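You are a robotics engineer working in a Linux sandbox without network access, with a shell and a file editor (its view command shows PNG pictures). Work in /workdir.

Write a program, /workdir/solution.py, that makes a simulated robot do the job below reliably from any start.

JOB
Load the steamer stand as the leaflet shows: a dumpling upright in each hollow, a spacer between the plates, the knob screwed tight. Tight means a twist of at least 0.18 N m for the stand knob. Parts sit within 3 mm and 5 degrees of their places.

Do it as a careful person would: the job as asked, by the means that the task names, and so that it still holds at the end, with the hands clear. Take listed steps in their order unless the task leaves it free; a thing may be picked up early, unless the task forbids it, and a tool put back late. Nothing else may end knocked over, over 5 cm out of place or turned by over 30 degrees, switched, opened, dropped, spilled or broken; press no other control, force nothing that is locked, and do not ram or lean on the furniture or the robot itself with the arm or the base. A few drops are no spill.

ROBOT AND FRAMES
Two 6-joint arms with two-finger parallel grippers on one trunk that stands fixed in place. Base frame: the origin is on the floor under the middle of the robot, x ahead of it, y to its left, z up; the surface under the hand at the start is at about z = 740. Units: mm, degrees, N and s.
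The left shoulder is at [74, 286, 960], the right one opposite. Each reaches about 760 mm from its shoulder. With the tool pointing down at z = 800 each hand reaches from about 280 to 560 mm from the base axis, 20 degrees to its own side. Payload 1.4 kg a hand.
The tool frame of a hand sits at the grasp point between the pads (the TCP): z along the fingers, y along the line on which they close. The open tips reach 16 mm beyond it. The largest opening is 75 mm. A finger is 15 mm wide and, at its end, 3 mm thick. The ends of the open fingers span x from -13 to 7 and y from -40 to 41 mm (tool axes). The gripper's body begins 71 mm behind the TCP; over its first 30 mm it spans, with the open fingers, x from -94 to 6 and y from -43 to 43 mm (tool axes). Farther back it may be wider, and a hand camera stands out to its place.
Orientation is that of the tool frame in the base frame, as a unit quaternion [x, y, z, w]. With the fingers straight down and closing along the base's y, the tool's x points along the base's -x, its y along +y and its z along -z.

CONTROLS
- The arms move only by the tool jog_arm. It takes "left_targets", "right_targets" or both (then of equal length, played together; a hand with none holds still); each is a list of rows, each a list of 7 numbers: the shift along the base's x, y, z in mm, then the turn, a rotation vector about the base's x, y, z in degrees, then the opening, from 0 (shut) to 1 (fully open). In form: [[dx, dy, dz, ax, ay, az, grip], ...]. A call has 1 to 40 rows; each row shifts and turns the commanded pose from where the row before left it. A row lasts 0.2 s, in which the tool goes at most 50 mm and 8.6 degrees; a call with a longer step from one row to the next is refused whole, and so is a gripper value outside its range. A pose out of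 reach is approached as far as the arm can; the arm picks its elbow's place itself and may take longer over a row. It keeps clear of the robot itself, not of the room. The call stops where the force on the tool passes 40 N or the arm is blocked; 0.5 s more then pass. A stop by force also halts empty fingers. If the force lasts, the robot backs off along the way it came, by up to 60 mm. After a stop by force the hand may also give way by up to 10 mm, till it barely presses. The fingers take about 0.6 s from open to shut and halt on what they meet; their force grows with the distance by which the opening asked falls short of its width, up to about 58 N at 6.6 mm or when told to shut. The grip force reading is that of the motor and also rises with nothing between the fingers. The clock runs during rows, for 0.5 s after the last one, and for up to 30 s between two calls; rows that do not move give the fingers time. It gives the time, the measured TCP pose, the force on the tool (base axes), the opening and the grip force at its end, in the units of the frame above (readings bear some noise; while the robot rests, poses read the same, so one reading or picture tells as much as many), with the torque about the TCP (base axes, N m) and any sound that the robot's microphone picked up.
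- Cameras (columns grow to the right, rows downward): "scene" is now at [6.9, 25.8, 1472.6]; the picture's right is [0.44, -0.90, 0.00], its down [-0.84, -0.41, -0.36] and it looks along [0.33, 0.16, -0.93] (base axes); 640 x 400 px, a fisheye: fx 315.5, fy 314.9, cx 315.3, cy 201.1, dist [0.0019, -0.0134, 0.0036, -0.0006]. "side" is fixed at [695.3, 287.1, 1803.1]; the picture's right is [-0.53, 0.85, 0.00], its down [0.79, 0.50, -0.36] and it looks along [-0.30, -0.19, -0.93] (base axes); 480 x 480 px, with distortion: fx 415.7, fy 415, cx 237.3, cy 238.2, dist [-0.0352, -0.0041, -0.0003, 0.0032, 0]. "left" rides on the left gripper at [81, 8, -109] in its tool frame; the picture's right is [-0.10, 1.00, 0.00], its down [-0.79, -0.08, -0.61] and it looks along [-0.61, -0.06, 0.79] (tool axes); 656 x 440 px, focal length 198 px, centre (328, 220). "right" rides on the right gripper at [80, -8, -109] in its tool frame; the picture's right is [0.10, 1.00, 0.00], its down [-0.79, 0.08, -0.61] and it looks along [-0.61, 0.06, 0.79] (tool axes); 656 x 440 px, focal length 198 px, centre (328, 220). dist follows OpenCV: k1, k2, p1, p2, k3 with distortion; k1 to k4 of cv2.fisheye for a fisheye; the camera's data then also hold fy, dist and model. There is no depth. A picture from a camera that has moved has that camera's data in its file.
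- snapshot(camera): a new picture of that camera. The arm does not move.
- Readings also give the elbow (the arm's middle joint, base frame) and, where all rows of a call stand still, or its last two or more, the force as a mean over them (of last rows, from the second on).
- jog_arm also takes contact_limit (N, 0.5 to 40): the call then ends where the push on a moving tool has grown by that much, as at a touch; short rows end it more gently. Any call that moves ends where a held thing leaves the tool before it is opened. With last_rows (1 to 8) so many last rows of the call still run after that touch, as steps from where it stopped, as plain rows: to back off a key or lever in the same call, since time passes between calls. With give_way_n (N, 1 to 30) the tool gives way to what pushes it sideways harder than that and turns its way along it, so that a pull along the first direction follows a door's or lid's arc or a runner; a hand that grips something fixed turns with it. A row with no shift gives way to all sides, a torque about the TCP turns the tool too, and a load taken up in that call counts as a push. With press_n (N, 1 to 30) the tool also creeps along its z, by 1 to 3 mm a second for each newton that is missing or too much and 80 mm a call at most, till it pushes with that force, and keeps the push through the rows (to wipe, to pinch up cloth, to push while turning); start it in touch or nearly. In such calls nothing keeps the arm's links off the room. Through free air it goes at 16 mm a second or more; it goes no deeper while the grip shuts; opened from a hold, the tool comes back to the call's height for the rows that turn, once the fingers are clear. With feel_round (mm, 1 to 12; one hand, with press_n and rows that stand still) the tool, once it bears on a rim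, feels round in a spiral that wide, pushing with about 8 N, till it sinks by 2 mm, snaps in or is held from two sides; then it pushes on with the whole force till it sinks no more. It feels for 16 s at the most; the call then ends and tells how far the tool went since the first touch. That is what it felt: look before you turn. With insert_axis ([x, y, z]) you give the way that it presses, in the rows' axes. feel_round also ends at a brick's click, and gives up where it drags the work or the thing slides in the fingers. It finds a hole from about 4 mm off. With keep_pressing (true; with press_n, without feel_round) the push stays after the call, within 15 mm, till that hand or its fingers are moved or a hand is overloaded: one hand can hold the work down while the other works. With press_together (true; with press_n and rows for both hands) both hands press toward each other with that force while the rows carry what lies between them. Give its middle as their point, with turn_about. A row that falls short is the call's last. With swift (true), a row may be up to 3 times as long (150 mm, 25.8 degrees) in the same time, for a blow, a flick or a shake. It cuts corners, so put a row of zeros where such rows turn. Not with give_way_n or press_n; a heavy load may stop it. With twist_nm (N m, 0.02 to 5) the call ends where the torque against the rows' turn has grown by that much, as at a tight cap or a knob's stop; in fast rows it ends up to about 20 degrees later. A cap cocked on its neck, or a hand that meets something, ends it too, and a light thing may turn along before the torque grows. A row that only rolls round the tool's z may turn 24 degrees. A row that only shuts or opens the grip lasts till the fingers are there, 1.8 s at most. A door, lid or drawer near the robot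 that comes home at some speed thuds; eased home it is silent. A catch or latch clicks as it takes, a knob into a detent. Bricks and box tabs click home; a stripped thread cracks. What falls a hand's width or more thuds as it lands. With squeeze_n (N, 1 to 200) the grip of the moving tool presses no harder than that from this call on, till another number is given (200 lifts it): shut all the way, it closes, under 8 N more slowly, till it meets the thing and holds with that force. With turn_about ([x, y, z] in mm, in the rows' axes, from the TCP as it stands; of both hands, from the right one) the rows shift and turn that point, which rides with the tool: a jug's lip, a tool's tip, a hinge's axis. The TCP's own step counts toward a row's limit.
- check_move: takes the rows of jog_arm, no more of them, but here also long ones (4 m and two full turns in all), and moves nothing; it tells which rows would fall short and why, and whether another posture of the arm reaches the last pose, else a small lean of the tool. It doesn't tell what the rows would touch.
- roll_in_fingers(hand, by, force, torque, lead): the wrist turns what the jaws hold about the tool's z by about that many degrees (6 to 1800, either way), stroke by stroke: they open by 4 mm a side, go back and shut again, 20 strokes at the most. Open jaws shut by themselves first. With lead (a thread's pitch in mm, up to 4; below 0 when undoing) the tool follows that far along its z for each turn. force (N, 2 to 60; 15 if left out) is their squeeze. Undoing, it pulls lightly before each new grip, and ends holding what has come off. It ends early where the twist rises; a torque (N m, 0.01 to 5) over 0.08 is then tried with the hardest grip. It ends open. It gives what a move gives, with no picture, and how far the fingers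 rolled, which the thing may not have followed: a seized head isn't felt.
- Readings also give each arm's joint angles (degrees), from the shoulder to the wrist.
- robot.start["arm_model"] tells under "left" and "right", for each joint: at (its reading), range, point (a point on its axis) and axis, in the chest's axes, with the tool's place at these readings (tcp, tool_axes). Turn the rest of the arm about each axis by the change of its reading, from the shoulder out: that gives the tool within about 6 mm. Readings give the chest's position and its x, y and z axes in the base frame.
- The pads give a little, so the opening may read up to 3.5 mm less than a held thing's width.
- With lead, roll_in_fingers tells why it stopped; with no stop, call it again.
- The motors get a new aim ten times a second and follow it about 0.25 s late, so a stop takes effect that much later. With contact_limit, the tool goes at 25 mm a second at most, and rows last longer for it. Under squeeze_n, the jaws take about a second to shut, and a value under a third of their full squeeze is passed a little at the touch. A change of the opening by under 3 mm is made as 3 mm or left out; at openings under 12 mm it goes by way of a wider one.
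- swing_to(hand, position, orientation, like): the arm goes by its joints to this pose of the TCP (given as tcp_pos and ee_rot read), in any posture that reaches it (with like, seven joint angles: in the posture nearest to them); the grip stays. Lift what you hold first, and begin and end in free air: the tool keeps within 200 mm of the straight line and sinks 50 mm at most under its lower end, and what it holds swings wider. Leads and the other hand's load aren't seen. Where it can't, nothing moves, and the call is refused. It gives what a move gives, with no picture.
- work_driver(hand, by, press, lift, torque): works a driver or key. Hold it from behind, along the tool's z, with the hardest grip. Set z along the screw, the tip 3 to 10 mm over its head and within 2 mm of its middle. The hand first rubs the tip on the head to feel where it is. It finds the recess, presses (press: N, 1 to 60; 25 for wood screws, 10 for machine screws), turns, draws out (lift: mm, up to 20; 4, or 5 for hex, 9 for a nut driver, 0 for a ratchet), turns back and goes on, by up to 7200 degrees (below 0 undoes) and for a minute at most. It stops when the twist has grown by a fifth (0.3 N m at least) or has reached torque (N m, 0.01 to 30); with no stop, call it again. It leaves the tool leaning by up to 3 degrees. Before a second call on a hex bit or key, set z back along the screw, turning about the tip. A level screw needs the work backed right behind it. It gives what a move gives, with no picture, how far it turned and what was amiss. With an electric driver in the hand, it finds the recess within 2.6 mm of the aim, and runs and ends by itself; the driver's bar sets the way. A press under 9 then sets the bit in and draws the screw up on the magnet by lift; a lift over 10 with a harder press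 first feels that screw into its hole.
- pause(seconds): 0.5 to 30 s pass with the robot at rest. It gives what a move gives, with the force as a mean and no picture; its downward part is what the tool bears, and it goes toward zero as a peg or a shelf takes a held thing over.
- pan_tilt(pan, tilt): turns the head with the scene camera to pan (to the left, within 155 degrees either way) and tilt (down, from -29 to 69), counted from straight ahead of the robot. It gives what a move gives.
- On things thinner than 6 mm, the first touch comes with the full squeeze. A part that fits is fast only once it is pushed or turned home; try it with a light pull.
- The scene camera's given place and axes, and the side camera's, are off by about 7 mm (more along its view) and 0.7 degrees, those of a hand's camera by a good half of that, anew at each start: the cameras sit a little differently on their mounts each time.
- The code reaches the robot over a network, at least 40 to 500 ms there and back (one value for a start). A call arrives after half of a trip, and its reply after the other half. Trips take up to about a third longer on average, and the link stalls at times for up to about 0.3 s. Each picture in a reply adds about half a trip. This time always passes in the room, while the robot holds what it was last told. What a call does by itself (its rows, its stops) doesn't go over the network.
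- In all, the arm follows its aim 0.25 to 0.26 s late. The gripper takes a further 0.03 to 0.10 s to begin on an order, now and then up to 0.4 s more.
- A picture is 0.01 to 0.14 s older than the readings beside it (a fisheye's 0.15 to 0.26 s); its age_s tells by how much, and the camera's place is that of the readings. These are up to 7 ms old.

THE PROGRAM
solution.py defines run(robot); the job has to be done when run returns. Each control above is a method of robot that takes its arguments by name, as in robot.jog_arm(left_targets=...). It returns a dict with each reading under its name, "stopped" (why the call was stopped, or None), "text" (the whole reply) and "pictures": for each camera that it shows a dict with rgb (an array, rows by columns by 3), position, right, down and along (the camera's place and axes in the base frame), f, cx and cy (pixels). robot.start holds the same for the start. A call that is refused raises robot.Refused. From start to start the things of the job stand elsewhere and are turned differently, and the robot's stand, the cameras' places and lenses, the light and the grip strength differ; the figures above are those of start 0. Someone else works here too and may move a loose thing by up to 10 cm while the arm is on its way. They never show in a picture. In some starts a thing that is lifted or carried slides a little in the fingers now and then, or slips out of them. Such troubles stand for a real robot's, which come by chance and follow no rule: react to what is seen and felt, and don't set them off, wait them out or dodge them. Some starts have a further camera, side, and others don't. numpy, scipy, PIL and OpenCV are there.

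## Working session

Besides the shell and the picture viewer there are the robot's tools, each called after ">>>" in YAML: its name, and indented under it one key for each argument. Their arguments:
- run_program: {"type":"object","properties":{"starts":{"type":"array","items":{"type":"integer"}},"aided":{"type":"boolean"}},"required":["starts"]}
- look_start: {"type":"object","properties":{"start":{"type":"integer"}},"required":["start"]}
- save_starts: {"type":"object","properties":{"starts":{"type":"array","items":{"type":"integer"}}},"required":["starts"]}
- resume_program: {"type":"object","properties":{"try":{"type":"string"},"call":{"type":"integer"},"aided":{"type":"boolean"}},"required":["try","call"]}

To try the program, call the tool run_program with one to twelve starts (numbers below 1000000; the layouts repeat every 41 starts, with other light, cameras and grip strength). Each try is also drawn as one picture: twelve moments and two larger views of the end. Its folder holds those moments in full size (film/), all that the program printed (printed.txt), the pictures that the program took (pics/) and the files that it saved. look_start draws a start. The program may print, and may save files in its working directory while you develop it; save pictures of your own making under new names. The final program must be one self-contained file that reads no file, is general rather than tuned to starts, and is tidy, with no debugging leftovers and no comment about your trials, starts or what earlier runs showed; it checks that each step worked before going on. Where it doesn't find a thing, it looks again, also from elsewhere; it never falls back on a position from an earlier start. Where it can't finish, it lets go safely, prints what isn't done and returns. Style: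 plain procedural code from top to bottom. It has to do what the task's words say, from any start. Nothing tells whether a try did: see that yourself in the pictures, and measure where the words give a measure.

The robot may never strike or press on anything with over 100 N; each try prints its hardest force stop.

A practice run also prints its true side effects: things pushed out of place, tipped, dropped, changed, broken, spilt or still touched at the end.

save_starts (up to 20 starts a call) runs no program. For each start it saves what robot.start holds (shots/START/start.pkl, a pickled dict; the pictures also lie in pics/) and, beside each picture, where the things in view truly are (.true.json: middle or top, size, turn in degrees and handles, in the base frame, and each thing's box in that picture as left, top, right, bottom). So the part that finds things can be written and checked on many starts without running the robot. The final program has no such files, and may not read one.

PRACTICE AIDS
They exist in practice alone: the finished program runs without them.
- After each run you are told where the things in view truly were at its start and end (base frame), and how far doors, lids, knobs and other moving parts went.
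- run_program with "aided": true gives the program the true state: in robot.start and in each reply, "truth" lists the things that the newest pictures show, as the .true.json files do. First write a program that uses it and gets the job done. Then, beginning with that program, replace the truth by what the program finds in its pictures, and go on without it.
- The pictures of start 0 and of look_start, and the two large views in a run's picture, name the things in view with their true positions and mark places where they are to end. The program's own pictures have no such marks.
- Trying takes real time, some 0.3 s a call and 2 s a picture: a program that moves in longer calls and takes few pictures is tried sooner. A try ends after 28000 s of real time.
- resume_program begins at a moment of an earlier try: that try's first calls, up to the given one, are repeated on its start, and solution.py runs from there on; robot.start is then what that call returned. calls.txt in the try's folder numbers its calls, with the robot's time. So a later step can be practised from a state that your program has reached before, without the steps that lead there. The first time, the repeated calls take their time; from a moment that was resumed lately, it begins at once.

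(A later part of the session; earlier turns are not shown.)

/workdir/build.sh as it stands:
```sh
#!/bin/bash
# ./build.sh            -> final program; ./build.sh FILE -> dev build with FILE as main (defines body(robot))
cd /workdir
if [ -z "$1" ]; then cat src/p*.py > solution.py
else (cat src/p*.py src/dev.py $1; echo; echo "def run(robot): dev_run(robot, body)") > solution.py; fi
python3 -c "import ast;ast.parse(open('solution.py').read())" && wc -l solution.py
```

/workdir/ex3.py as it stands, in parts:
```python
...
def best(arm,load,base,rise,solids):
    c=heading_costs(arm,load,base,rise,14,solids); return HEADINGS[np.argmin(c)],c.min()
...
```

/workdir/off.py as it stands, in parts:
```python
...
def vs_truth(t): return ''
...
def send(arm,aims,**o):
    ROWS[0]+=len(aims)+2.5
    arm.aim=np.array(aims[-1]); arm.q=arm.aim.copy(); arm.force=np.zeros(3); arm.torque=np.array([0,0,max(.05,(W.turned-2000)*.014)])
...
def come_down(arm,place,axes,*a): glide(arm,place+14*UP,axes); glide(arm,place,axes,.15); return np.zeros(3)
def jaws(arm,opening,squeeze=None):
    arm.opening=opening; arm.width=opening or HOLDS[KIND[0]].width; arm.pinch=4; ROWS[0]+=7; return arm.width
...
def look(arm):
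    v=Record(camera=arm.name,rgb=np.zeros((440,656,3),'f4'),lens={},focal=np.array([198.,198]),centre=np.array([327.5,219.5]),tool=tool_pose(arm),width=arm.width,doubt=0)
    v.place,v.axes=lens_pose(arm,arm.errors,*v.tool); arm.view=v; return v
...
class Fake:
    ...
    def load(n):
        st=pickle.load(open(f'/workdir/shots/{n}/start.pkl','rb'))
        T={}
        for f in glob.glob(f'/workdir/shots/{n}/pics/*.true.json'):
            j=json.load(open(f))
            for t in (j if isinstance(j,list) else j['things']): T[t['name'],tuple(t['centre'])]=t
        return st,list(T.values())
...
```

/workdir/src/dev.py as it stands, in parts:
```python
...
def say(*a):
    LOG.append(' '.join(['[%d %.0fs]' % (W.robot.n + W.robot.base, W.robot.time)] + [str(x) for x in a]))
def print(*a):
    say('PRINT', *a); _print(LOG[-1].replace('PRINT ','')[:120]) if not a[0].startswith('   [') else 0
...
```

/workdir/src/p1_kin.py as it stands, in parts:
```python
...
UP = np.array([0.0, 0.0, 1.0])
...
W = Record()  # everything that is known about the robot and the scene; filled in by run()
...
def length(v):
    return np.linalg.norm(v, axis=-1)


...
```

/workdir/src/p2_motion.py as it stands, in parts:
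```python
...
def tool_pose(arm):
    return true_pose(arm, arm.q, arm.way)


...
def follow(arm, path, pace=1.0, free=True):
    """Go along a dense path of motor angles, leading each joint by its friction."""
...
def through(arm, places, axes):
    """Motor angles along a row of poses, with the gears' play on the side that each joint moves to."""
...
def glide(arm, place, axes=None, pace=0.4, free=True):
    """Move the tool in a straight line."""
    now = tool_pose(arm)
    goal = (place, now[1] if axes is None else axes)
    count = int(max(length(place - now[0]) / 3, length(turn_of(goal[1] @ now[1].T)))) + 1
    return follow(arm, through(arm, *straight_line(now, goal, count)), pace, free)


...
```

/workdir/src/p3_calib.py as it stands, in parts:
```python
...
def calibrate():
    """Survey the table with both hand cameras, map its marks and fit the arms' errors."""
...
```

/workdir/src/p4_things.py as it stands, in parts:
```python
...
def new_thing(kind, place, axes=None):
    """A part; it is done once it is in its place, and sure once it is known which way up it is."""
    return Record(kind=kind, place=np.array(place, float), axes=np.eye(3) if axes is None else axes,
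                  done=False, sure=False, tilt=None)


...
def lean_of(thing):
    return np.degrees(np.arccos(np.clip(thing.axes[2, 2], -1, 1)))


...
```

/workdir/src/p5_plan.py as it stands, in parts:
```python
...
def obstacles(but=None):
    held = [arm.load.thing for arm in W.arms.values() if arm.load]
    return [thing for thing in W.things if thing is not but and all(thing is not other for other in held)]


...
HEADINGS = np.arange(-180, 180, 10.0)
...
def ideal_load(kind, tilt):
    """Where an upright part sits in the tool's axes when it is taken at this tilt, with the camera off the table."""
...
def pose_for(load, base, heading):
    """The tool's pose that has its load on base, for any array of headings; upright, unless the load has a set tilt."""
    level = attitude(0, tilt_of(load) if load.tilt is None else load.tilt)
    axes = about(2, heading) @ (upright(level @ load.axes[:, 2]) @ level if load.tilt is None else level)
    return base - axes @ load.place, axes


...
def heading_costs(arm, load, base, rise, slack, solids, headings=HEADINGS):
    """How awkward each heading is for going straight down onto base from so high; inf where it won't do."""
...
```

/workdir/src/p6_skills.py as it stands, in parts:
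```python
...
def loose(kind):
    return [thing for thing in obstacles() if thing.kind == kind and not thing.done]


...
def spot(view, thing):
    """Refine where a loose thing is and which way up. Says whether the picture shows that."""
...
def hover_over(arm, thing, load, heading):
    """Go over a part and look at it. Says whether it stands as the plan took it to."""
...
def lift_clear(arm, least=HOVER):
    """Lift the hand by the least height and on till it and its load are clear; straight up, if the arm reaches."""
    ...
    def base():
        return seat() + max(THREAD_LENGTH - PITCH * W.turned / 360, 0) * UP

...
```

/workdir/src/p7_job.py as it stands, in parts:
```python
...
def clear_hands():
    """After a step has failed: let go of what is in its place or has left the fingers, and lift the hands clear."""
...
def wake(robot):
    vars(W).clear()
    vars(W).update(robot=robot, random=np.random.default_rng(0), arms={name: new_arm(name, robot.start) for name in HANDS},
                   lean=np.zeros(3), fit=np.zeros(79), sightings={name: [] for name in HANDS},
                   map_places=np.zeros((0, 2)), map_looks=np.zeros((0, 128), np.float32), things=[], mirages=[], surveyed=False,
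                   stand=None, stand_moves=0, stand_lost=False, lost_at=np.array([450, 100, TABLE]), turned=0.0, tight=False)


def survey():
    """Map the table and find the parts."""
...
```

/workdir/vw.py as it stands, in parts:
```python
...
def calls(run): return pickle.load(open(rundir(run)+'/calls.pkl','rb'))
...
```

>>> run_program:
  starts: [10,16,4,5,11,12]
  aided: true

```text
start 10: the program ran to its end; ended at 2155 s after 1322 calls; force stops 0; side effects: steam dumpling broken; picture: runs/031_start10/film.png
truly, at the start (base frame, mm): steamer stand middle [456.0, 175.0, 824.0], turned -109.0 degrees; steamer plate middle [296.0, 365.0, 754.0], turned -90.0 degrees; rice dumpling middle [230.0, 17.0, 764.0], turned -91.0 degrees; rice dumpling middle [229.0, -51.0, 764.0], turned -54.0 degrees; rice dumpling middle [228.0, -119.0, 764.0], turned -17.0 degrees; rice dumpling middle [227.0, -187.0, 764.0], turned 20.0 degrees; brass spacer middle [465.0, 1.0, 752.0], turned -50.0 degrees; steamer plate middle [365.0, 614.0, 754.0], turned -69.0 degrees; rice dumpling middle [298.0, 16.0, 764.0], turned -54.0 degrees; rice dumpling middle [297.0, -52.0, 764.0], turned -17.0 degrees; rice dumpling middle [296.0, -120.0, 764.0], turned 20.0 degrees; rice dumpling middle [295.0, -188.0, 764.0], turned 57.0 degrees; brass spacer middle [612.0, -39.0, 752.0], turned -69.0 degrees; steamer plate middle [468.0, 465.0, 754.0], turned -50.0 degrees; rice dumpling middle [366.0, 15.0, 764.0], turned -17.0 degrees; rice dumpling middle [365.0, -53.0, 764.0], turned 20.0 degrees
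truly, at the end (base frame, mm): steamer stand middle [456.0, 175.0, 824.0], turned -109.0 degrees; steamer plate middle [296.0, 365.0, 754.0], turned -90.0 degrees; rice dumpling middle [222.0, 22.0, 764.0], turned -80.0 degrees; rice dumpling middle [226.0, -52.0, 764.0], turned -52.0 degrees; rice dumpling middle [225.0, -119.0, 764.0], turned -17.0 degrees; rice dumpling middle [228.0, -187.0, 764.0], turned 23.0 degrees; brass spacer middle [465.0, 1.0, 752.0], turned -50.0 degrees; steamer plate middle [365.0, 614.0, 754.0], turned -69.0 degrees; rice dumpling middle [289.0, 31.0, 764.0], turned -36.0 degrees; rice dumpling middle [295.0, -54.0, 764.0], turned -18.0 degrees; rice dumpling middle [289.0, -125.0, 764.0], turned 20.0 degrees; rice dumpling middle [290.0, -190.0, 764.0], turned 53.0 degrees; brass spacer middle [612.0, -39.0, 752.0], turned -69.0 degrees; steamer plate middle [468.0, 465.0, 754.0], turned -50.0 degrees; rice dumpling middle [350.0, 29.0, 764.0], turned -15.0 degrees; rice dumpling middle [359.0, -55.0, 764.0], turned 20.0 degrees
real 1143 cpu 45

start 16: the program ran to its end; ended at 2032 s after 1266 calls; force stops 0; side effects: steam dumpling broken; steam dumpling broken; steam dumpling broken; steam dumpling broken; steam dumpling broken; steam dumpling broken; picture: runs/031_start16/film.png
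truly, at the start (base frame, mm): steamer stand middle [528.0, 138.0, 824.0], turned -106.0 degrees; steamer plate middle [396.0, 315.0, 754.0], turned -90.0 degrees; rice dumpling middle [342.0, -45.0, 764.0], turned -89.0 degrees; rice dumpling middle [343.0, -113.0, 764.0], turned -52.0 degrees; rice dumpling middle [344.0, -181.0, 764.0], turned -15.0 degrees; rice dumpling middle [344.0, -249.0, 764.0], turned 22.0 degrees; brass spacer middle [659.0, -41.0, 752.0], turned -108.0 degrees; steamer plate middle [438.0, 572.0, 754.0], turned -52.0 degrees; rice dumpling middle [410.0, -45.0, 764.0], turned -52.0 degrees; rice dumpling middle [411.0, -113.0, 764.0], turned -15.0 degrees; rice dumpling middle [412.0, -181.0, 764.0], turned 22.0 degrees; rice dumpling middle [412.0, -249.0, 764.0], turned 59.0 degrees; brass spacer middle [572.0, -119.0, 752.0], turned -66.0 degrees; steamer plate middle [587.0, 385.0, 754.0], turned -50.0 degrees; rice dumpling middle [478.0, -44.0, 764.0], turned -15.0 degrees; rice dumpling middle [479.0, -112.0, 764.0], turned 22.0 degrees
truly, at the end (base frame, mm): steamer stand middle [528.0, 138.0, 824.0], turned -106.0 degrees; steamer plate middle [396.0, 315.0, 754.0], turned -90.0 degrees; rice dumpling middle [339.0, -43.0, 764.0], turned -94.0 degrees; rice dumpling middle [326.0, -121.0, 764.0], turned -52.0 degrees; rice dumpling middle [328.0, -192.0, 764.0], turned -16.0 degrees; rice dumpling middle [336.0, -250.0, 764.0], turned 11.0 degrees; brass spacer middle [659.0, -41.0, 752.0], turned -108.0 degrees; steamer plate middle [438.0, 572.0, 754.0], turned -52.0 degrees; rice dumpling middle [410.0, -44.0, 764.0], turned -42.0 degrees; rice dumpling middle [406.0, -111.0, 764.0], turned -12.0 degrees; rice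 dumpling middle [402.0, -184.0, 764.0], turned 20.0 degrees; rice dumpling middle [410.0, -249.0, 764.0], turned 59.0 degrees; brass spacer middle [572.0, -119.0, 752.0], turned -66.0 degrees; steamer plate middle [587.0, 385.0, 754.0], turned -50.0 degrees; rice dumpling middle [473.0, -47.0, 764.0], turned -13.0 degrees; rice dumpling middle [462.0, -120.0, 764.0], turned 20.0 degrees
real 1096 cpu 46

start 4: the program ran to its end; ended at 1643 s after 993 calls; force stops 0; side effects: steam dumpling broken; steam dumpling broken; picture: runs/031_start4/film.png
truly, at the start (base frame, mm): steamer stand middle [373.0, 244.0, 824.0], turned -176.0 degrees; steamer plate middle [246.0, 415.0, 754.0], turned -90.0 degrees; rice dumpling middle [220.0, 64.0, 764.0], turned -96.0 degrees; rice dumpling middle [213.0, -4.0, 764.0], turned -59.0 degrees; rice dumpling middle [206.0, -71.0, 764.0], turned -22.0 degrees; rice dumpling middle [199.0, -139.0, 764.0], turned 15.0 degrees; brass spacer middle [539.0, 184.0, 752.0], turned -103.0 degrees; steamer plate middle [246.0, 615.0, 754.0], turned -70.0 degrees; rice dumpling middle [287.0, 57.0, 764.0], turned -59.0 degrees; rice dumpling middle [280.0, -11.0, 764.0], turned -22.0 degrees; rice dumpling middle [274.0, -78.0, 764.0], turned 15.0 degrees; rice dumpling middle [267.0, -146.0, 764.0], turned 52.0 degrees; brass spacer middle [475.0, 103.0, 752.0], turned 140.0 degrees; steamer plate middle [418.0, 515.0, 754.0], turned -50.0 degrees; rice dumpling middle [355.0, 50.0, 764.0], turned -22.0 degrees; rice dumpling middle [348.0, -17.0, 764.0], turned 15.0 degrees
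truly, at the end (base frame, mm): steamer stand middle [373.0, 244.0, 824.0], turned -176.0 degrees; steamer plate middle [246.0, 415.0, 754.0], turned -90.0 degrees; rice dumpling middle [219.0, 70.0, 764.0], turned -104.0 degrees; rice dumpling middle [213.0, -4.0, 764.0], turned -59.0 degrees; rice dumpling middle [206.0, -71.0, 764.0], turned -22.0 degrees; rice dumpling middle [199.0, -139.0, 764.0], turned 15.0 degrees; brass spacer middle [539.0, 184.0, 752.0], turned -103.0 degrees; steamer plate middle [246.0, 615.0, 754.0], turned -70.0 degrees; rice dumpling middle [281.0, 68.0, 764.0], turned -60.0 degrees; rice dumpling middle [271.0, -25.0, 764.0], turned -22.0 degrees; rice dumpling middle [272.0, -85.0, 764.0], turned 14.0 degrees; rice dumpling middle [266.0, -145.0, 764.0], turned 59.0 degrees; brass spacer middle [475.0, 103.0, 752.0], turned 140.0 degrees; steamer plate middle [418.0, 515.0, 754.0], turned -50.0 degrees; rice dumpling middle [352.0, 53.0, 764.0], turned -13.0 degrees; rice dumpling middle [344.0, -22.0, 764.0], turned 9.0 degrees
real 887 cpu 41

start 5: the program ran to its end; ended at 1040 s after 620 calls; force stops 0; side effects: none; picture: runs/031_start5/film.png
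truly, at the start (base frame, mm): steamer stand middle [493.0, 194.0, 824.0], turned -150.0 degrees; steamer plate middle [348.0, 396.0, 754.0], turned -93.0 degrees; rice dumpling middle [310.0, 48.0, 764.0], turned -92.0 degrees; rice dumpling middle [308.0, -20.0, 764.0], turned -55.0 degrees; rice dumpling middle [307.0, -88.0, 764.0], turned -18.0 degrees; rice dumpling middle [305.0, -156.0, 764.0], turned 19.0 degrees; brass spacer middle [629.0, 80.0, 752.0], turned 24.0 degrees; steamer plate middle [355.0, 610.0, 754.0], turned -67.0 degrees; rice dumpling middle [378.0, 46.0, 764.0], turned -55.0 degrees; rice dumpling middle [376.0, -22.0, 764.0], turned -18.0 degrees; rice dumpling middle [375.0, -90.0, 764.0], turned 19.0 degrees; rice dumpling middle [373.0, -158.0, 764.0], turned 56.0 degrees; brass spacer middle [556.0, 50.0, 752.0], turned 97.0 degrees; steamer plate middle [518.0, 515.0, 754.0], turned -50.0 degrees; rice dumpling middle [446.0, 44.0, 764.0], turned -18.0 degrees; rice dumpling middle [444.0, -24.0, 764.0], turned 19.0 degrees
truly, at the end (base frame, mm): steamer stand middle [493.0, 194.0, 824.0], turned -150.0 degrees; steamer plate middle [348.0, 396.0, 754.0], turned -93.0 degrees; rice dumpling middle [310.0, 48.0, 764.0], turned -92.0 degrees; rice dumpling middle [295.0, -26.0, 764.0], turned -53.0 degrees; rice dumpling middle [288.0, -95.0, 764.0], turned -15.0 degrees; rice dumpling middle [294.0, -164.0, 764.0], turned 15.0 degrees; brass spacer middle [629.0, 80.0, 752.0], turned 24.0 degrees; steamer plate middle [355.0, 610.0, 754.0], turned -67.0 degrees; rice dumpling middle [378.0, 46.0, 764.0], turned -55.0 degrees; rice dumpling middle [376.0, -22.0, 764.0], turned -18.0 degrees; rice dumpling middle [364.0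, -96.0, 764.0], turned 20.0 degrees; rice dumpling middle [363.0, -168.0, 764.0], turned 51.0 degrees; brass spacer middle [556.0, 50.0, 752.0], turned 97.0 degrees; steamer plate middle [518.0, 515.0, 754.0], turned -50.0 degrees; rice dumpling middle [446.0, 44.0, 764.0], turned -18.0 degrees; rice dumpling middle [444.0, -24.0, 764.0], turned 19.0 degrees
real 606 cpu 34

start 11: the program ran to its end; ended at 1855 s after 1280 calls; force stops 0; side effects: steam dumpling broken; picture: runs/031_start11/film.png
truly, at the start (base frame, mm): steamer stand middle [538.0, 66.0, 824.0], turned -116.0 degrees; steamer plate middle [335.0, 180.0, 754.0], turned -93.0 degrees; rice dumpling middle [301.0, -147.0, 764.0], turned -91.0 degrees; rice dumpling middle [300.0, -215.0, 764.0], turned -54.0 degrees; rice dumpling middle [299.0, -283.0, 764.0], turned -17.0 degrees; rice dumpling middle [298.0, -351.0, 764.0], turned 20.0 degrees; brass spacer middle [518.0, -176.0, 752.0], turned -62.0 degrees; steamer plate middle [421.0, 477.0, 754.0], turned -76.0 degrees; rice dumpling middle [369.0, -148.0, 764.0], turned -54.0 degrees; rice dumpling middle [368.0, -216.0, 764.0], turned -17.0 degrees; rice dumpling middle [367.0, -284.0, 764.0], turned 20.0 degrees; rice dumpling middle [366.0, -352.0, 764.0], turned 57.0 degrees; brass spacer middle [582.0, -135.0, 752.0], turned 122.0 degrees; steamer plate middle [518.0, 315.0, 754.0], turned -50.0 degrees; rice dumpling middle [437.0, -149.0, 764.0], turned -17.0 degrees; rice dumpling middle [436.0, -217.0, 764.0], turned 20.0 degrees
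truly, at the end (base frame, mm): steamer stand middle [538.0, 66.0, 824.0], turned -116.0 degrees; steamer plate middle [335.0, 180.0, 754.0], turned -93.0 degrees; rice dumpling middle [292.0, -142.0, 764.0], turned -90.0 degrees; rice dumpling middle [299.0, -217.0, 764.0], turned -52.0 degrees; rice dumpling middle [290.0, -285.0, 764.0], turned -15.0 degrees; rice dumpling middle [295.0, -347.0, 764.0], turned 16.0 degrees; brass spacer middle [518.0, -176.0, 752.0], turned -62.0 degrees; steamer plate middle [421.0, 477.0, 754.0], turned -76.0 degrees; rice dumpling middle [362.0, -134.0, 764.0], turned -54.0 degrees; rice dumpling middle [381.0, -189.0, 764.0], turned -16.0 degrees; rice dumpling middle [356.0, -280.0, 764.0], turned 23.0 degrees; rice dumpling middle [360.0, -346.0, 764.0], turned 53.0 degrees; brass spacer middle [582.0, -135.0, 752.0], turned 122.0 degrees; steamer plate middle [518.0, 315.0, 754.0], turned -50.0 degrees; rice dumpling middle [431.0, -146.0, 764.0], turned -16.0 degrees; rice dumpling middle [432.0, -212.0, 764.0], turned 10.0 degrees
real 1056 cpu 47

start 12: the program ran to its end; ended at 2077 s after 1292 calls; force stops 0; side effects: steam dumpling broken; steam dumpling broken; steam dumpling broken; steam dumpling broken; picture: runs/031_start12/film.png
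truly, at the start (base frame, mm): steamer stand middle [487.0, 166.0, 824.0], turned -63.0 degrees; steamer plate middle [346.0, 365.0, 754.0], turned -90.0 degrees; rice dumpling middle [321.0, -25.0, 764.0], turned -95.0 degrees; rice dumpling middle [316.0, -93.0, 764.0], turned -58.0 degrees; rice dumpling middle [310.0, -161.0, 764.0], turned -21.0 degrees; rice dumpling middle [305.0, -229.0, 764.0], turned 16.0 degrees; brass spacer middle [634.0, 38.0, 752.0], turned -92.0 degrees; steamer plate middle [399.0, 606.0, 754.0], turned -65.0 degrees; rice dumpling middle [389.0, -31.0, 764.0], turned -58.0 degrees; rice dumpling middle [384.0, -99.0, 764.0], turned -21.0 degrees; rice dumpling middle [378.0, -166.0, 764.0], turned 16.0 degrees; rice dumpling middle [373.0, -234.0, 764.0], turned 53.0 degrees; brass spacer middle [563.0, -22.0, 752.0], turned -85.0 degrees; steamer plate middle [558.0, 405.0, 754.0], turned -52.0 degrees; rice dumpling middle [457.0, -36.0, 764.0], turned -21.0 degrees; rice dumpling middle [451.0, -104.0, 764.0], turned 16.0 degrees
truly, at the end (base frame, mm): steamer stand middle [487.0, 166.0, 824.0], turned -63.0 degrees; steamer plate middle [346.0, 365.0, 754.0], turned -90.0 degrees; rice dumpling middle [319.0, -24.0, 764.0], turned -87.0 degrees; rice dumpling middle [312.0, -90.0, 764.0], turned -44.0 degrees; rice dumpling middle [305.0, -163.0, 764.0], turned -19.0 degrees; rice dumpling middle [299.0, -232.0, 764.0], turned 13.0 degrees; brass spacer middle [634.0, 38.0, 752.0], turned -92.0 degrees; steamer plate middle [399.0, 606.0, 754.0], turned -65.0 degrees; rice dumpling middle [382.0, -44.0, 764.0], turned -59.0 degrees; rice dumpling middle [377.0, -100.0, 764.0], turned -8.0 degrees; rice dumpling middle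 [367.0, -168.0, 764.0], turned 19.0 degrees; rice dumpling middle [371.0, -234.0, 764.0], turned 49.0 degrees; brass spacer middle [563.0, -22.0, 752.0], turned -85.0 degrees; steamer plate middle [558.0, 405.0, 754.0], turned -52.0 degrees; rice dumpling middle [449.0, -36.0, 764.0], turned -30.0 degrees; rice dumpling middle [446.0, -105.0, 764.0], turned 14.0 degrees
real 1094 cpu 46
```

```bash
cd /workdir; for s in 10 16 4 5 11 12; do echo == $s; grep -h " G " runs/031_start$s/log.txt | sed 's/^\[[0-9]* [0-9]*s\] G //; s/ tilt 0//g; s/  */ /g; s/\. / /g' | sort -s -k1,1 | cut -c1-260; done
```

```text
== 10
ask200 [ 292 -188.] 0 10 w 31.6 31.6 
ask200 [ 361 -187.] 0 10 w 31.1 30.8 
ask200 [224 19.] 35 10 w 31.9 30.8 
ask200 [360 21.] 0 10 w 31.6 30.5 
ask9 [ 227 -186.] 0 10 w 31.6 30.8 
ask9 [ 293 -120.] 0 10 w 31.6 31.9 
ask9 [295 -52.] 0 10 w 31.3 30.8 
ask9 [359 -53.] 0 10 w 28.9 28.9 
zero [ 227 -118.] 0 10 w 31.3 30.8 
zero [227 -52.] 0 10 w 30.8 30.8 
zero [ 370 -119.] 0 10 w 31.6 31.6 
zero [292 26.] 0 8 w 31.9 28.1 3:first23.2/6.2 | 4:first25.9/6.5 | 6:first27.5/4.0 | 7:first27.5/3.7 | 8:first28.1/2.9 | 9:first28.1/3.3
== 16
ask200 [ 326 -117.] 0 10 w 30.9 29.2 4:first28.2/6.7
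ask200 [338 -42.] 0 10 w 31.6 28.6 3:33.0/0.4>32.3/1.4>32.3/0.4 T [3.3 1.8 0.2] | 4:first28.2/3.7 | 4:28.2/3.7>!27.5/5.2>27.5/5.2 T [3 2.8 0.4] | 5:first27.9/4.7 | 6:first27.9/4.4 | 7:first27.9/4.4
ask200 [405 -50.] 0 3 w 31.3 11.9 2:first31.3/0.1(32.0) | 3:first24.5/7.0 | 4:first24.5/6.5 | 5:first23.5/8.8(24.5) | 6:first19.7/0.1 | 7:first16.0/14.9 | 8:first11.9/58.2(14.3) | 9:first11.9/58.1(14.3)
ask200 [470 -46.] 0 9 w 29.6 30.9 9:first25.8/4.3
ask9 [ 331 -250.] 0 5 w 31.3 25.2 4:first30.9/0.3(31.6) | 5:first25.2/4.5 | 6:first25.2/4.2 | 7:first25.2/4.2 | 8:first25.2/4.4 | 9:first25.8/3.5
ask9 [ 406 -250.] 0 4 w 30.3 13.9 4:first25.2/4.5 | 5:first21.1/0.6 | 6:first16.3/1.6 | 7:first15.3/3.4 | 8:first11.9/57.9(14.3) | 9:first13.9/7.4
ask9 [ 404 -112.] 0 10 w 31.3 31.6 
ask9 [ 470 -181.] 0 7 w 31.6 24.8 7:first24.8/6.2 | 8:first24.5/0.2 | TROUBLE e commanded pose is now the measured one
zero [ 334 -185.] 0 10 w 30.9 30.3 
zero [ 403 -183.] 0 10 w 30.9 29.2 
zero [ 468 -249.] 0 10 w 31.6 30.9 
zero [ 469 -116.] 0 10 w 30.6 28.9 9:first28.2/5.9
== 4
ask200 [ 266 -148.] 0 10 w 30.9 30.6 
ask200 [ 334 -151.] 0 0 w 21.9 11.7 0:first25.8/1.7 | 1:first21.9/0.1 | 2:first17.7/5.8 | 3:first17.4/0.1 | 4:first11.7/52.7(14.1) | 5:first11.7/52.9(14.1) | 6:first16.2/1.7 | 7:first11.7/53.0(14.4) | 8:first16.2/1.6 | 9:first11.7/52.9(14.4)
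ask200 [277 -16.] 0 10 w 30.6 31.2 
ask200 [283 62.] 0 10 w 30.6 29.4 
ask9 [209 -9.] 45 0 w 0.0 0.0 TROUBLE the left arm stopped short: out of reach
ask9 [217 63.] 45 10 w 31.2 30.6 
ask9 [352 50.] 0 10 w 31.5 32.1 9:first26.7/1.1
zero [272 -83.] 0 10 w 30.6 30.6 
zero [341 -86.] 0 10 w 31.2 30.6 
zero [344 -22.] 0 10 w 30.9 29.4 
== 5
ask200 [296 -92.] 0 10 w 31.1 31.1 
ask200 [373 -89.] 0 3 w 31.1 31.1 TROUBLE e commanded pose is now the measured one
ask200 [310 49.] 0 0 w 0.0 0.0 TROUBLE 333333333334 is not a number from 0 to 1
ask200 [444 -24.] 0 0 w 0.0 0.0 TROUBLE 333333333334 is not a number from 0 to 1
ask9 [ 364 -162.] 0 10 w 31.4 29.2 
ask9 [ 433 -162.] 0 9 w 30.7 30.3 9:first0.0/41.0! | TROUBLE 333333333334 is not a number from 0 to 1
ask9 [441 -91.] 0 0 w 0.0 0.0 TROUBLE 333333333334 is not a number from 0 to 1
ask9 [446 44.] 0 0 w 0.0 0.0 TROUBLE 333333333334 is not a number from 0 to 1
zero [ 300 -157.] 0 10 w 31.8 31.1 
zero [304 -19.] 0 10 w 31.4 31.1 
zero [375 -21.] 0 0 w 0.0 0.0 TROUBLE 333333333334 is not a number from 0 to 1
zero [378 47.] 0 0 w 0.0 0.0 TROUBLE 333333333334 is not a number from 0 to 1
== 11
ask200 [ 291 -346.] 0 10 w 31.4 30.8 
ask200 [ 356 -282.] 0 10 w 31.8 31.2 
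ask200 [ 360 -135.] 0 10 w 31.2 31.2 0:31.6/2.9>32.8/10.0>31.6/2.6 T [ 5.1 -0.9 1.6]
ask200 [ 428 -216.] 0 10 w 31.4 29.6 9:first28.4/6.0
ask9 [ 294 -215.] 0 10 w 30.4 30.8 9:31.2/2.6>31.0/9.0>!30.0/4.8 T [ 6.7 -1.3 -0.7] tilt 1
ask9 [ 355 -348.] 0 10 w 31.8 31.6 
ask9 [ 438 -281.] 0 4 w 31.4 28.8 4:first22.8/4.1
ask9 [ 432 -146.] 0 10 w 31.2 31.2 
zero [ 289 -283.] 0 10 w 31.2 31.4 
zero [ 289 -143.] 0 10 w 31.6 32.0 
zero [ 380 -188.] 0 10 w 30.6 31.2 
zero [ 420 -351.] 0 10 w 31.2 31.2 
== 12
ask200 [ 369 -235.] 0 2 w 25.6 25.3 1:first24.6/7.1 | 2:first25.6/5.1 | 3:first25.6/4.8 | 4:first25.9/4.5 | 5:first25.9/4.0 | 6:first25.9/4.2 | 7:first25.3/5.5 | 8:first26.2/3.5 | 9:first25.3/5.2
ask200 [316 -25.] 0 9 w 31.0 30.4 8:first30.4/0.1(31.0) | 9:first25.6/5.0
ask200 [ 439 -172.] 0 10 w 31.0 31.0 
ask200 [447 -37.] 0 10 w 31.0 30.4 8:first31.4/0.4(32.0) | 8:31.4/0.4>31.7/2.2>31.7/2.8 T [-1.8 1.7 -0.5]
ask9 [ 300 -230.] 0 10 w 31.0 26.2 7:first30.4/0.1(31.0) | 8:first26.2/3.7 | 9:first26.2/2.8
ask9 [310 -91.] 0 10 w 31.4 32.0 
ask9 [376 -99.] 0 7 w 31.4 25.3 4:first27.8/2.2 | 5:first27.5/3.2 | 6:first25.6/4.7 | 7:first26.2/3.0 | 8:first25.3/5.1 | 9:first22.1/0.0
ask9 [384 -39.] 0 10 w 31.7 32.6 
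zero [ 307 -161.] 0 10 w 32.0 32.0 
zero [ 369 -168.] 0 10 w 29.4 28.2 7:first28.2/6.5 | 8:first28.2/6.1
zero [ 429 -240.] 0 10 w 31.4 31.0 
zero [ 445 -105.] 0 10 w 31.0 30.7 
```

```bash
cd /workdir; cat > gz.py <<'E'
"""all squeeze-3 grips: width after each call of the shut"""
import sys,pickle,glob,numpy as np
for run in sorted(sum([glob.glob(f'/workdir/runs/{a}*') for a in sys.argv[1:]],[])):
    C=pickle.load(open(run+'/calls.pkl','rb')); sq={'left':200,'right':200}; ask={'left':75,'right':75}; cur=None; G=[]; w0={'left':75,'right':75}
    for n,(k,kw,r) in enumerate(C):
        if k!='jog_arm' or r=='refused': continue
        h='left' if 'left_targets' in kw else 'right'; R=np.array(kw[h+'_targets']); new='squeeze_n' in kw; sq[h]=kw.get('squeeze_n',sq[h]); a=R[-1,6]*75
        if a==0 and ask[h]>0 and sq[h]<5: cur=dict(n=n,h=h,new=new,w=[],f=[],t=[],t0=t,w0=w0[h]); G.append(cur)
        if a>0: cur=None
        if cur: cur['w'].append(r[h+'_width']); cur['f'].append(r[h+'_finger_force']); cur['t'].append(round(r['time']-t,1))
        ask[h]=a; t=r['time']; w0[h]=r[h+'_width']
    first=np.array([g['w'][0] for g in G]); T=np.array([g['t'][0] for g in G])
    print(run[-12:],len(G),'first w pct',np.percentile(first,[5,25,50,75,95]).round(1),'dt',np.percentile(T,[5,50,95]).round(1),'steps:',[(g['n'],g['w'],g['f']) for g in G if max(g['w'])-min(g['w'])>1][:4])
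    prev=31
    for g in G:
        if g['w'][0]<27.5 and prev>29: print('     over',g['n'],g['h'],'newsq' if g['new'] else '',g['w0'],g['w'][:3],g['f'][:3],g['t'][:2])
        prev=g['w'][0]
E
python3 gz.py 028 029 030 031 | cut -c1-330
```

```text
s/028_start3 198 first w pct [29.7 31.  31.4 32.  32.6] dt [2.5 2.7 2.9] steps: []
s/028_start6 216 first w pct [29.  30.4 31.  31.7 32. ] dt [2.5 2.7 2.9] steps: []
s/028_start7 216 first w pct [29.  30.4 31.  31.7 32. ] dt [2.3 2.6 2.8] steps: []
s/028_start8 216 first w pct [28.9 30.2 30.9 31.6 32.2] dt [2.4 2.6 2.8] steps: []
/029_start10 14 first w pct [30.1 31.1 31.3 31.8 32.4] dt [2.6 2.8 3.1] steps: [(120, [31.1, 31.1, 31.1, 27.8, 27.8, 27.8, 27.8], [4.0, 3.9, 4.4, 5.8, 5.3, 6.0, 5.7]), (164, [31.9, 31.9, 17.3, 0.0], [4.2, 3.8, 0.0, 1.3]), (354, [31.9, 31.9, 31.9, 30.8, 30.8, 30.8, 30.8, 30.8, 30.8], [3.0, 3.1, 3.3, 3.6, 3.7, 4.2, 3.8, 4.0, 3.5])
/029_start11 13 first w pct [30.8 31.  31.2 31.4 31.6] dt [2.5 2.7 2.7] steps: [(439, [31.2, 31.2, 19.8, 0.0], [3.4, 3.1, 0.1, 14.1])]
/029_start12 16 first w pct [29.4 30.7 31.7 31.8 32.6] dt [2.6 2.8 3.4] steps: []
     over 441 right  49.9 [26.6, 25.9, 25.9] [17.7, 6.9, 7.5] [3.4, 1.5]
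/029_start13 12 first w pct [31.  31.  31.3 31.6 32.3] dt [2.4 2.6 2.8] steps: []
/029_start15 13 first w pct [30.9 31.3 31.3 31.5 31.9] dt [2.7 2.8 2.9] steps: []
/029_start16 15 first w pct [30.8 30.9 31.6 31.8 32. ] dt [2.6 2.7 2.9] steps: [(164, [32.0, 32.0, 32.0, 26.9, 26.9, 26.9, 26.9, 26.9, 26.9], [3.5, 3.0, 3.0, 6.7, 6.5, 6.9, 5.8, 6.1, 6.7]), (290, [31.6, 31.6, 27.5, 27.5, 27.5, 27.5, 27.5], [4.1, 3.7, 6.4, 7.1, 7.1, 7.0, 7.8])]
s/029_start3 14 first w pct [29.9 31.  31.5 31.7 32.1] dt [2.5 2.7 2.9] steps: []
s/029_start4 15 first w pct [30.4 31.2 31.2 31.8 32.2] dt [2.6 2.8 2.9] steps: [(306, [32.1, 32.1, 32.1, 13.2, 0.0], [2.8, 2.9, 3.0, 0.0, 5.7])]
s/029_start5 12 first w pct [30.7 31.1 31.4 31.4 33.1] dt [2.6 2.8 3.1] steps: [(441, [31.4, 31.4, 31.4, 11.8, 0.0], [2.7, 2.3, 2.9, 0.0, 0.2])]
s/029_start6 12 first w pct [30.8 31.4 31.4 31.7 32. ] dt [2.5 2.6 2.7] steps: []
s/029_start7 14 first w pct [29.6 30.8 31.4 31.9 32.2] dt [2.4 2.5 2.7] steps: []
s/029_start8 14 first w pct [30.6 30.6 30.9 31.5 32.3] dt [2.4 2.6 2.6] steps: []
/030_start10 71 first w pct [29.7 30.8 31.3 31.6 32.1] dt [2.6 2.8 3. ] steps: [(374, [31.9, 31.9, 31.9, 30.0, 29.7, 29.7], [3.0, 4.3, 3.8, 6.2, 5.5, 5.7]), (1108, [32.1, 32.1, 32.1, 30.5, 30.5, 30.5], [3.1, 2.8, 3.3, 4.7, 5.4, 5.1]), (1126, [31.3, 31.3, 31.3, 28.6, 28.9, 28.9], [4.2, 4.3, 4.4, 18.4, 5.8, 4.0])]
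/030_start16 92 first w pct [29.6 30.9 31.3 31.6 32. ] dt [2.6 2.8 3. ] steps: []
s/030_start7 96 first w pct [27.7 30.7 31.4 32.  32.3] dt [2.4 2.6 2.8] steps: []
/031_start10 120 first w pct [28.6 30.8 31.3 31.6 31.9] dt [2.6 2.8 3.3] steps: []
     over 1153 left  50.2 [23.5, 23.2, 23.2] [10.7, 6.2, 6.9] [3.8, 1.0]
/031_start11 115 first w pct [29.6 30.8 31.2 31.6 32.1] dt [2.4 2.6 2.9] steps: []
/031_start12 120 first w pct [25.6 30.4 31.  31.5 32. ] dt [2.6 2.8 3.2] steps: []
     over 134 right newsq 50.6 [26.2, 26.2] [3.3, 4.0] [3.1, 0.9]
     over 271 right newsq 49.6 [24.3, 24.6] [6.8, 6.9] [3.5, 1.1]
     over 650 right newsq 49.6 [25.6, 25.6] [5.0, 4.5] [3.2, 1.1]
/031_start16 119 first w pct [16.2 28.6 30.6 31.3 32. ] dt [2.6 2.8 4.1] steps: []
     over 104 right newsq 50.0 [25.2, 25.2] [4.6, 4.7] [3.3, 0.9]
     over 400 right newsq 50.3 [25.2, 25.2] [4.8, 3.5] [3.2, 1.0]
     over 909 right newsq 50.3 [23.5, 24.5, 24.5] [1.1, 7.4, 7.1] [3.6, 1.0]
     over 1046 right newsq 50.0 [24.8, 24.8] [5.8, 6.4] [3.6, 1.0]
     over 1260 right newsq 50.0 [25.8, 25.8] [3.5, 4.1] [3.0, 1.0]
s/031_start4 90 first w pct [16.2 30.1 30.6 31.2 31.8] dt [2.6 2.8 4.3] steps: [(263, [27.6, 26.1, 26.1], [16.6, 7.0, 6.5])]
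     over 984 left newsq 50.1 [26.7, 26.7] [4.8, 5.2] [4.0, 1.0]
s/031_start5 53 first w pct [29.1 30.7 31.1 31.4 31.8] dt [2.7 2.8 3.3] steps: []
     over 605 right newsq 49.6 [0.0] [41.0] [4.7]
```

```bash
cd /workdir
cat > ex9.py <<'E'
def raw(arm,opening,rows=1,sq=None):
    arm.opening=opening; o={} if sq in (None,arm.squeeze) else {'squeeze_n':sq}; arm.squeeze=sq or arm.squeeze
    try: send(arm,[arm.aim]*rows,**o); return ''
    except Trouble: return '!'
def shut(arm,v):
    jaws(arm,0,3); w=arm.width; s=''
    if w<20: return 'empty'
    s+=raw(arm,w-(2 if v=='H' else .4),2)
    if v=='E': s+=raw(arm,arm.opening,1,200)
    return s+('(%.1f)'%w if abs(w-arm.width)>.6 else '')
VARIANTS=['C','E','H']
def tryit(f,*a):
    try: f(*a); return ''
    except NoWay: raise
    except Trouble: return '!'
def bob(arm,base,a):
    z=np.r_[np.linspace(tool_pose(arm)[0][2]-base[2],60,15),np.tile(np.r_[np.linspace(60,15,15),np.linspace(15,60,15)],3),np.linspace(60,20,15)]
    follow(arm,through(arm,base+z[:,None]*UP,np.tile(a,(len(z),1,1))),.45)
def body(robot):
    wake(robot); calibrate(); survey(); rng=np.random.default_rng(int(abs(W.stand.place[0])*100)); k=rng.integers(6)
    for n,d in enumerate(sorted(loose('dumpling'),key=lambda d:length(d.place-W.arms['right'].foot))):
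        v=VARIANTS[(n+k)%3]; best=(np.inf,)
        for arm in sorted(W.arms.values(),key=lambda a:length(a.foot-d.place)):
            for tilt in [0,12,24,35]:
                load=ideal_load('dumpling',tilt); c=heading_costs(arm,load,d.place,65,12,obstacles(d))
                if c.min()<12 and not np.isfinite(best[0]): best=c.min(),arm,load,HEADINGS[np.argmin(c)],tilt
        if not np.isfinite(best[0]): continue
        _,arm,load,h,tilt=best; out=[]; N=0; W_=[]
        try:
            hover_over(arm,d,load,h); p,a=pose_for(load,d.place,h); come_down(arm,p,a,(2.5,2.2),load.place)
            for i in range(8):
                s=shut(arm,v); w,f=arm.width,arm.pinch; W_.append(w); event=False
                if w<28.5 or s: out.append('%d:first%.1f/%.1f%s'%(i,w,f,s))
                if w<27.5: jaws(arm,50); break
                now=tool_pose(arm)[0]; t=''; N+=1
                for j in range(2):
                    s=tryit(glide,arm,now+45*UP,a,.3) if j==0 else tryit(bob,arm,now,a); t+='>%s%.1f/%.1f'%(s,arm.width,arm.pinch)
                    event|=bool(abs(arm.width-w)>.6 or abs(arm.pinch-f)>1.7 or s)
                if event:
                    view=look(arm); held=new_thing('dumpling',d.place+tool_pose(arm)[0]-now)
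                    out.append('%d:%.1f/%.1f%s %s'%(i,w,f,t,vs_truth(held)))
                tryit(glide,arm,now+(6 if event else .5)*UP,a,.3)
                jaws(arm,50)
                if event or i==3: lift_clear(arm); spot(look(arm),d); p,a=pose_for(load,d.place,h); come_down(arm,p,a,(2.5,2.2),load.place)
                else: glide(arm,p+(-1)**i*rng.uniform(0,1.5)*a[:,1]+rng.uniform(-1,1.5)*UP,a,.3)
                if lean_of(d)>20: break
            lift_clear(arm)
        except Trouble as e:
            out.append('TROUBLE %s'%(str(e)[-40:]))
            with suppress(Trouble): clear_hands()
        say('G',v,tilt,N,'w %.1f %.1f'%(np.median(W_[:3] or [0]),(W_ or [0])[-1]),' | '.join(out))
    robot.pan_tilt(pan=150,tilt=-25); robot.snapshot(camera='scene')
E
./build.sh ex9.py
```

```text
2344 solution.py
```

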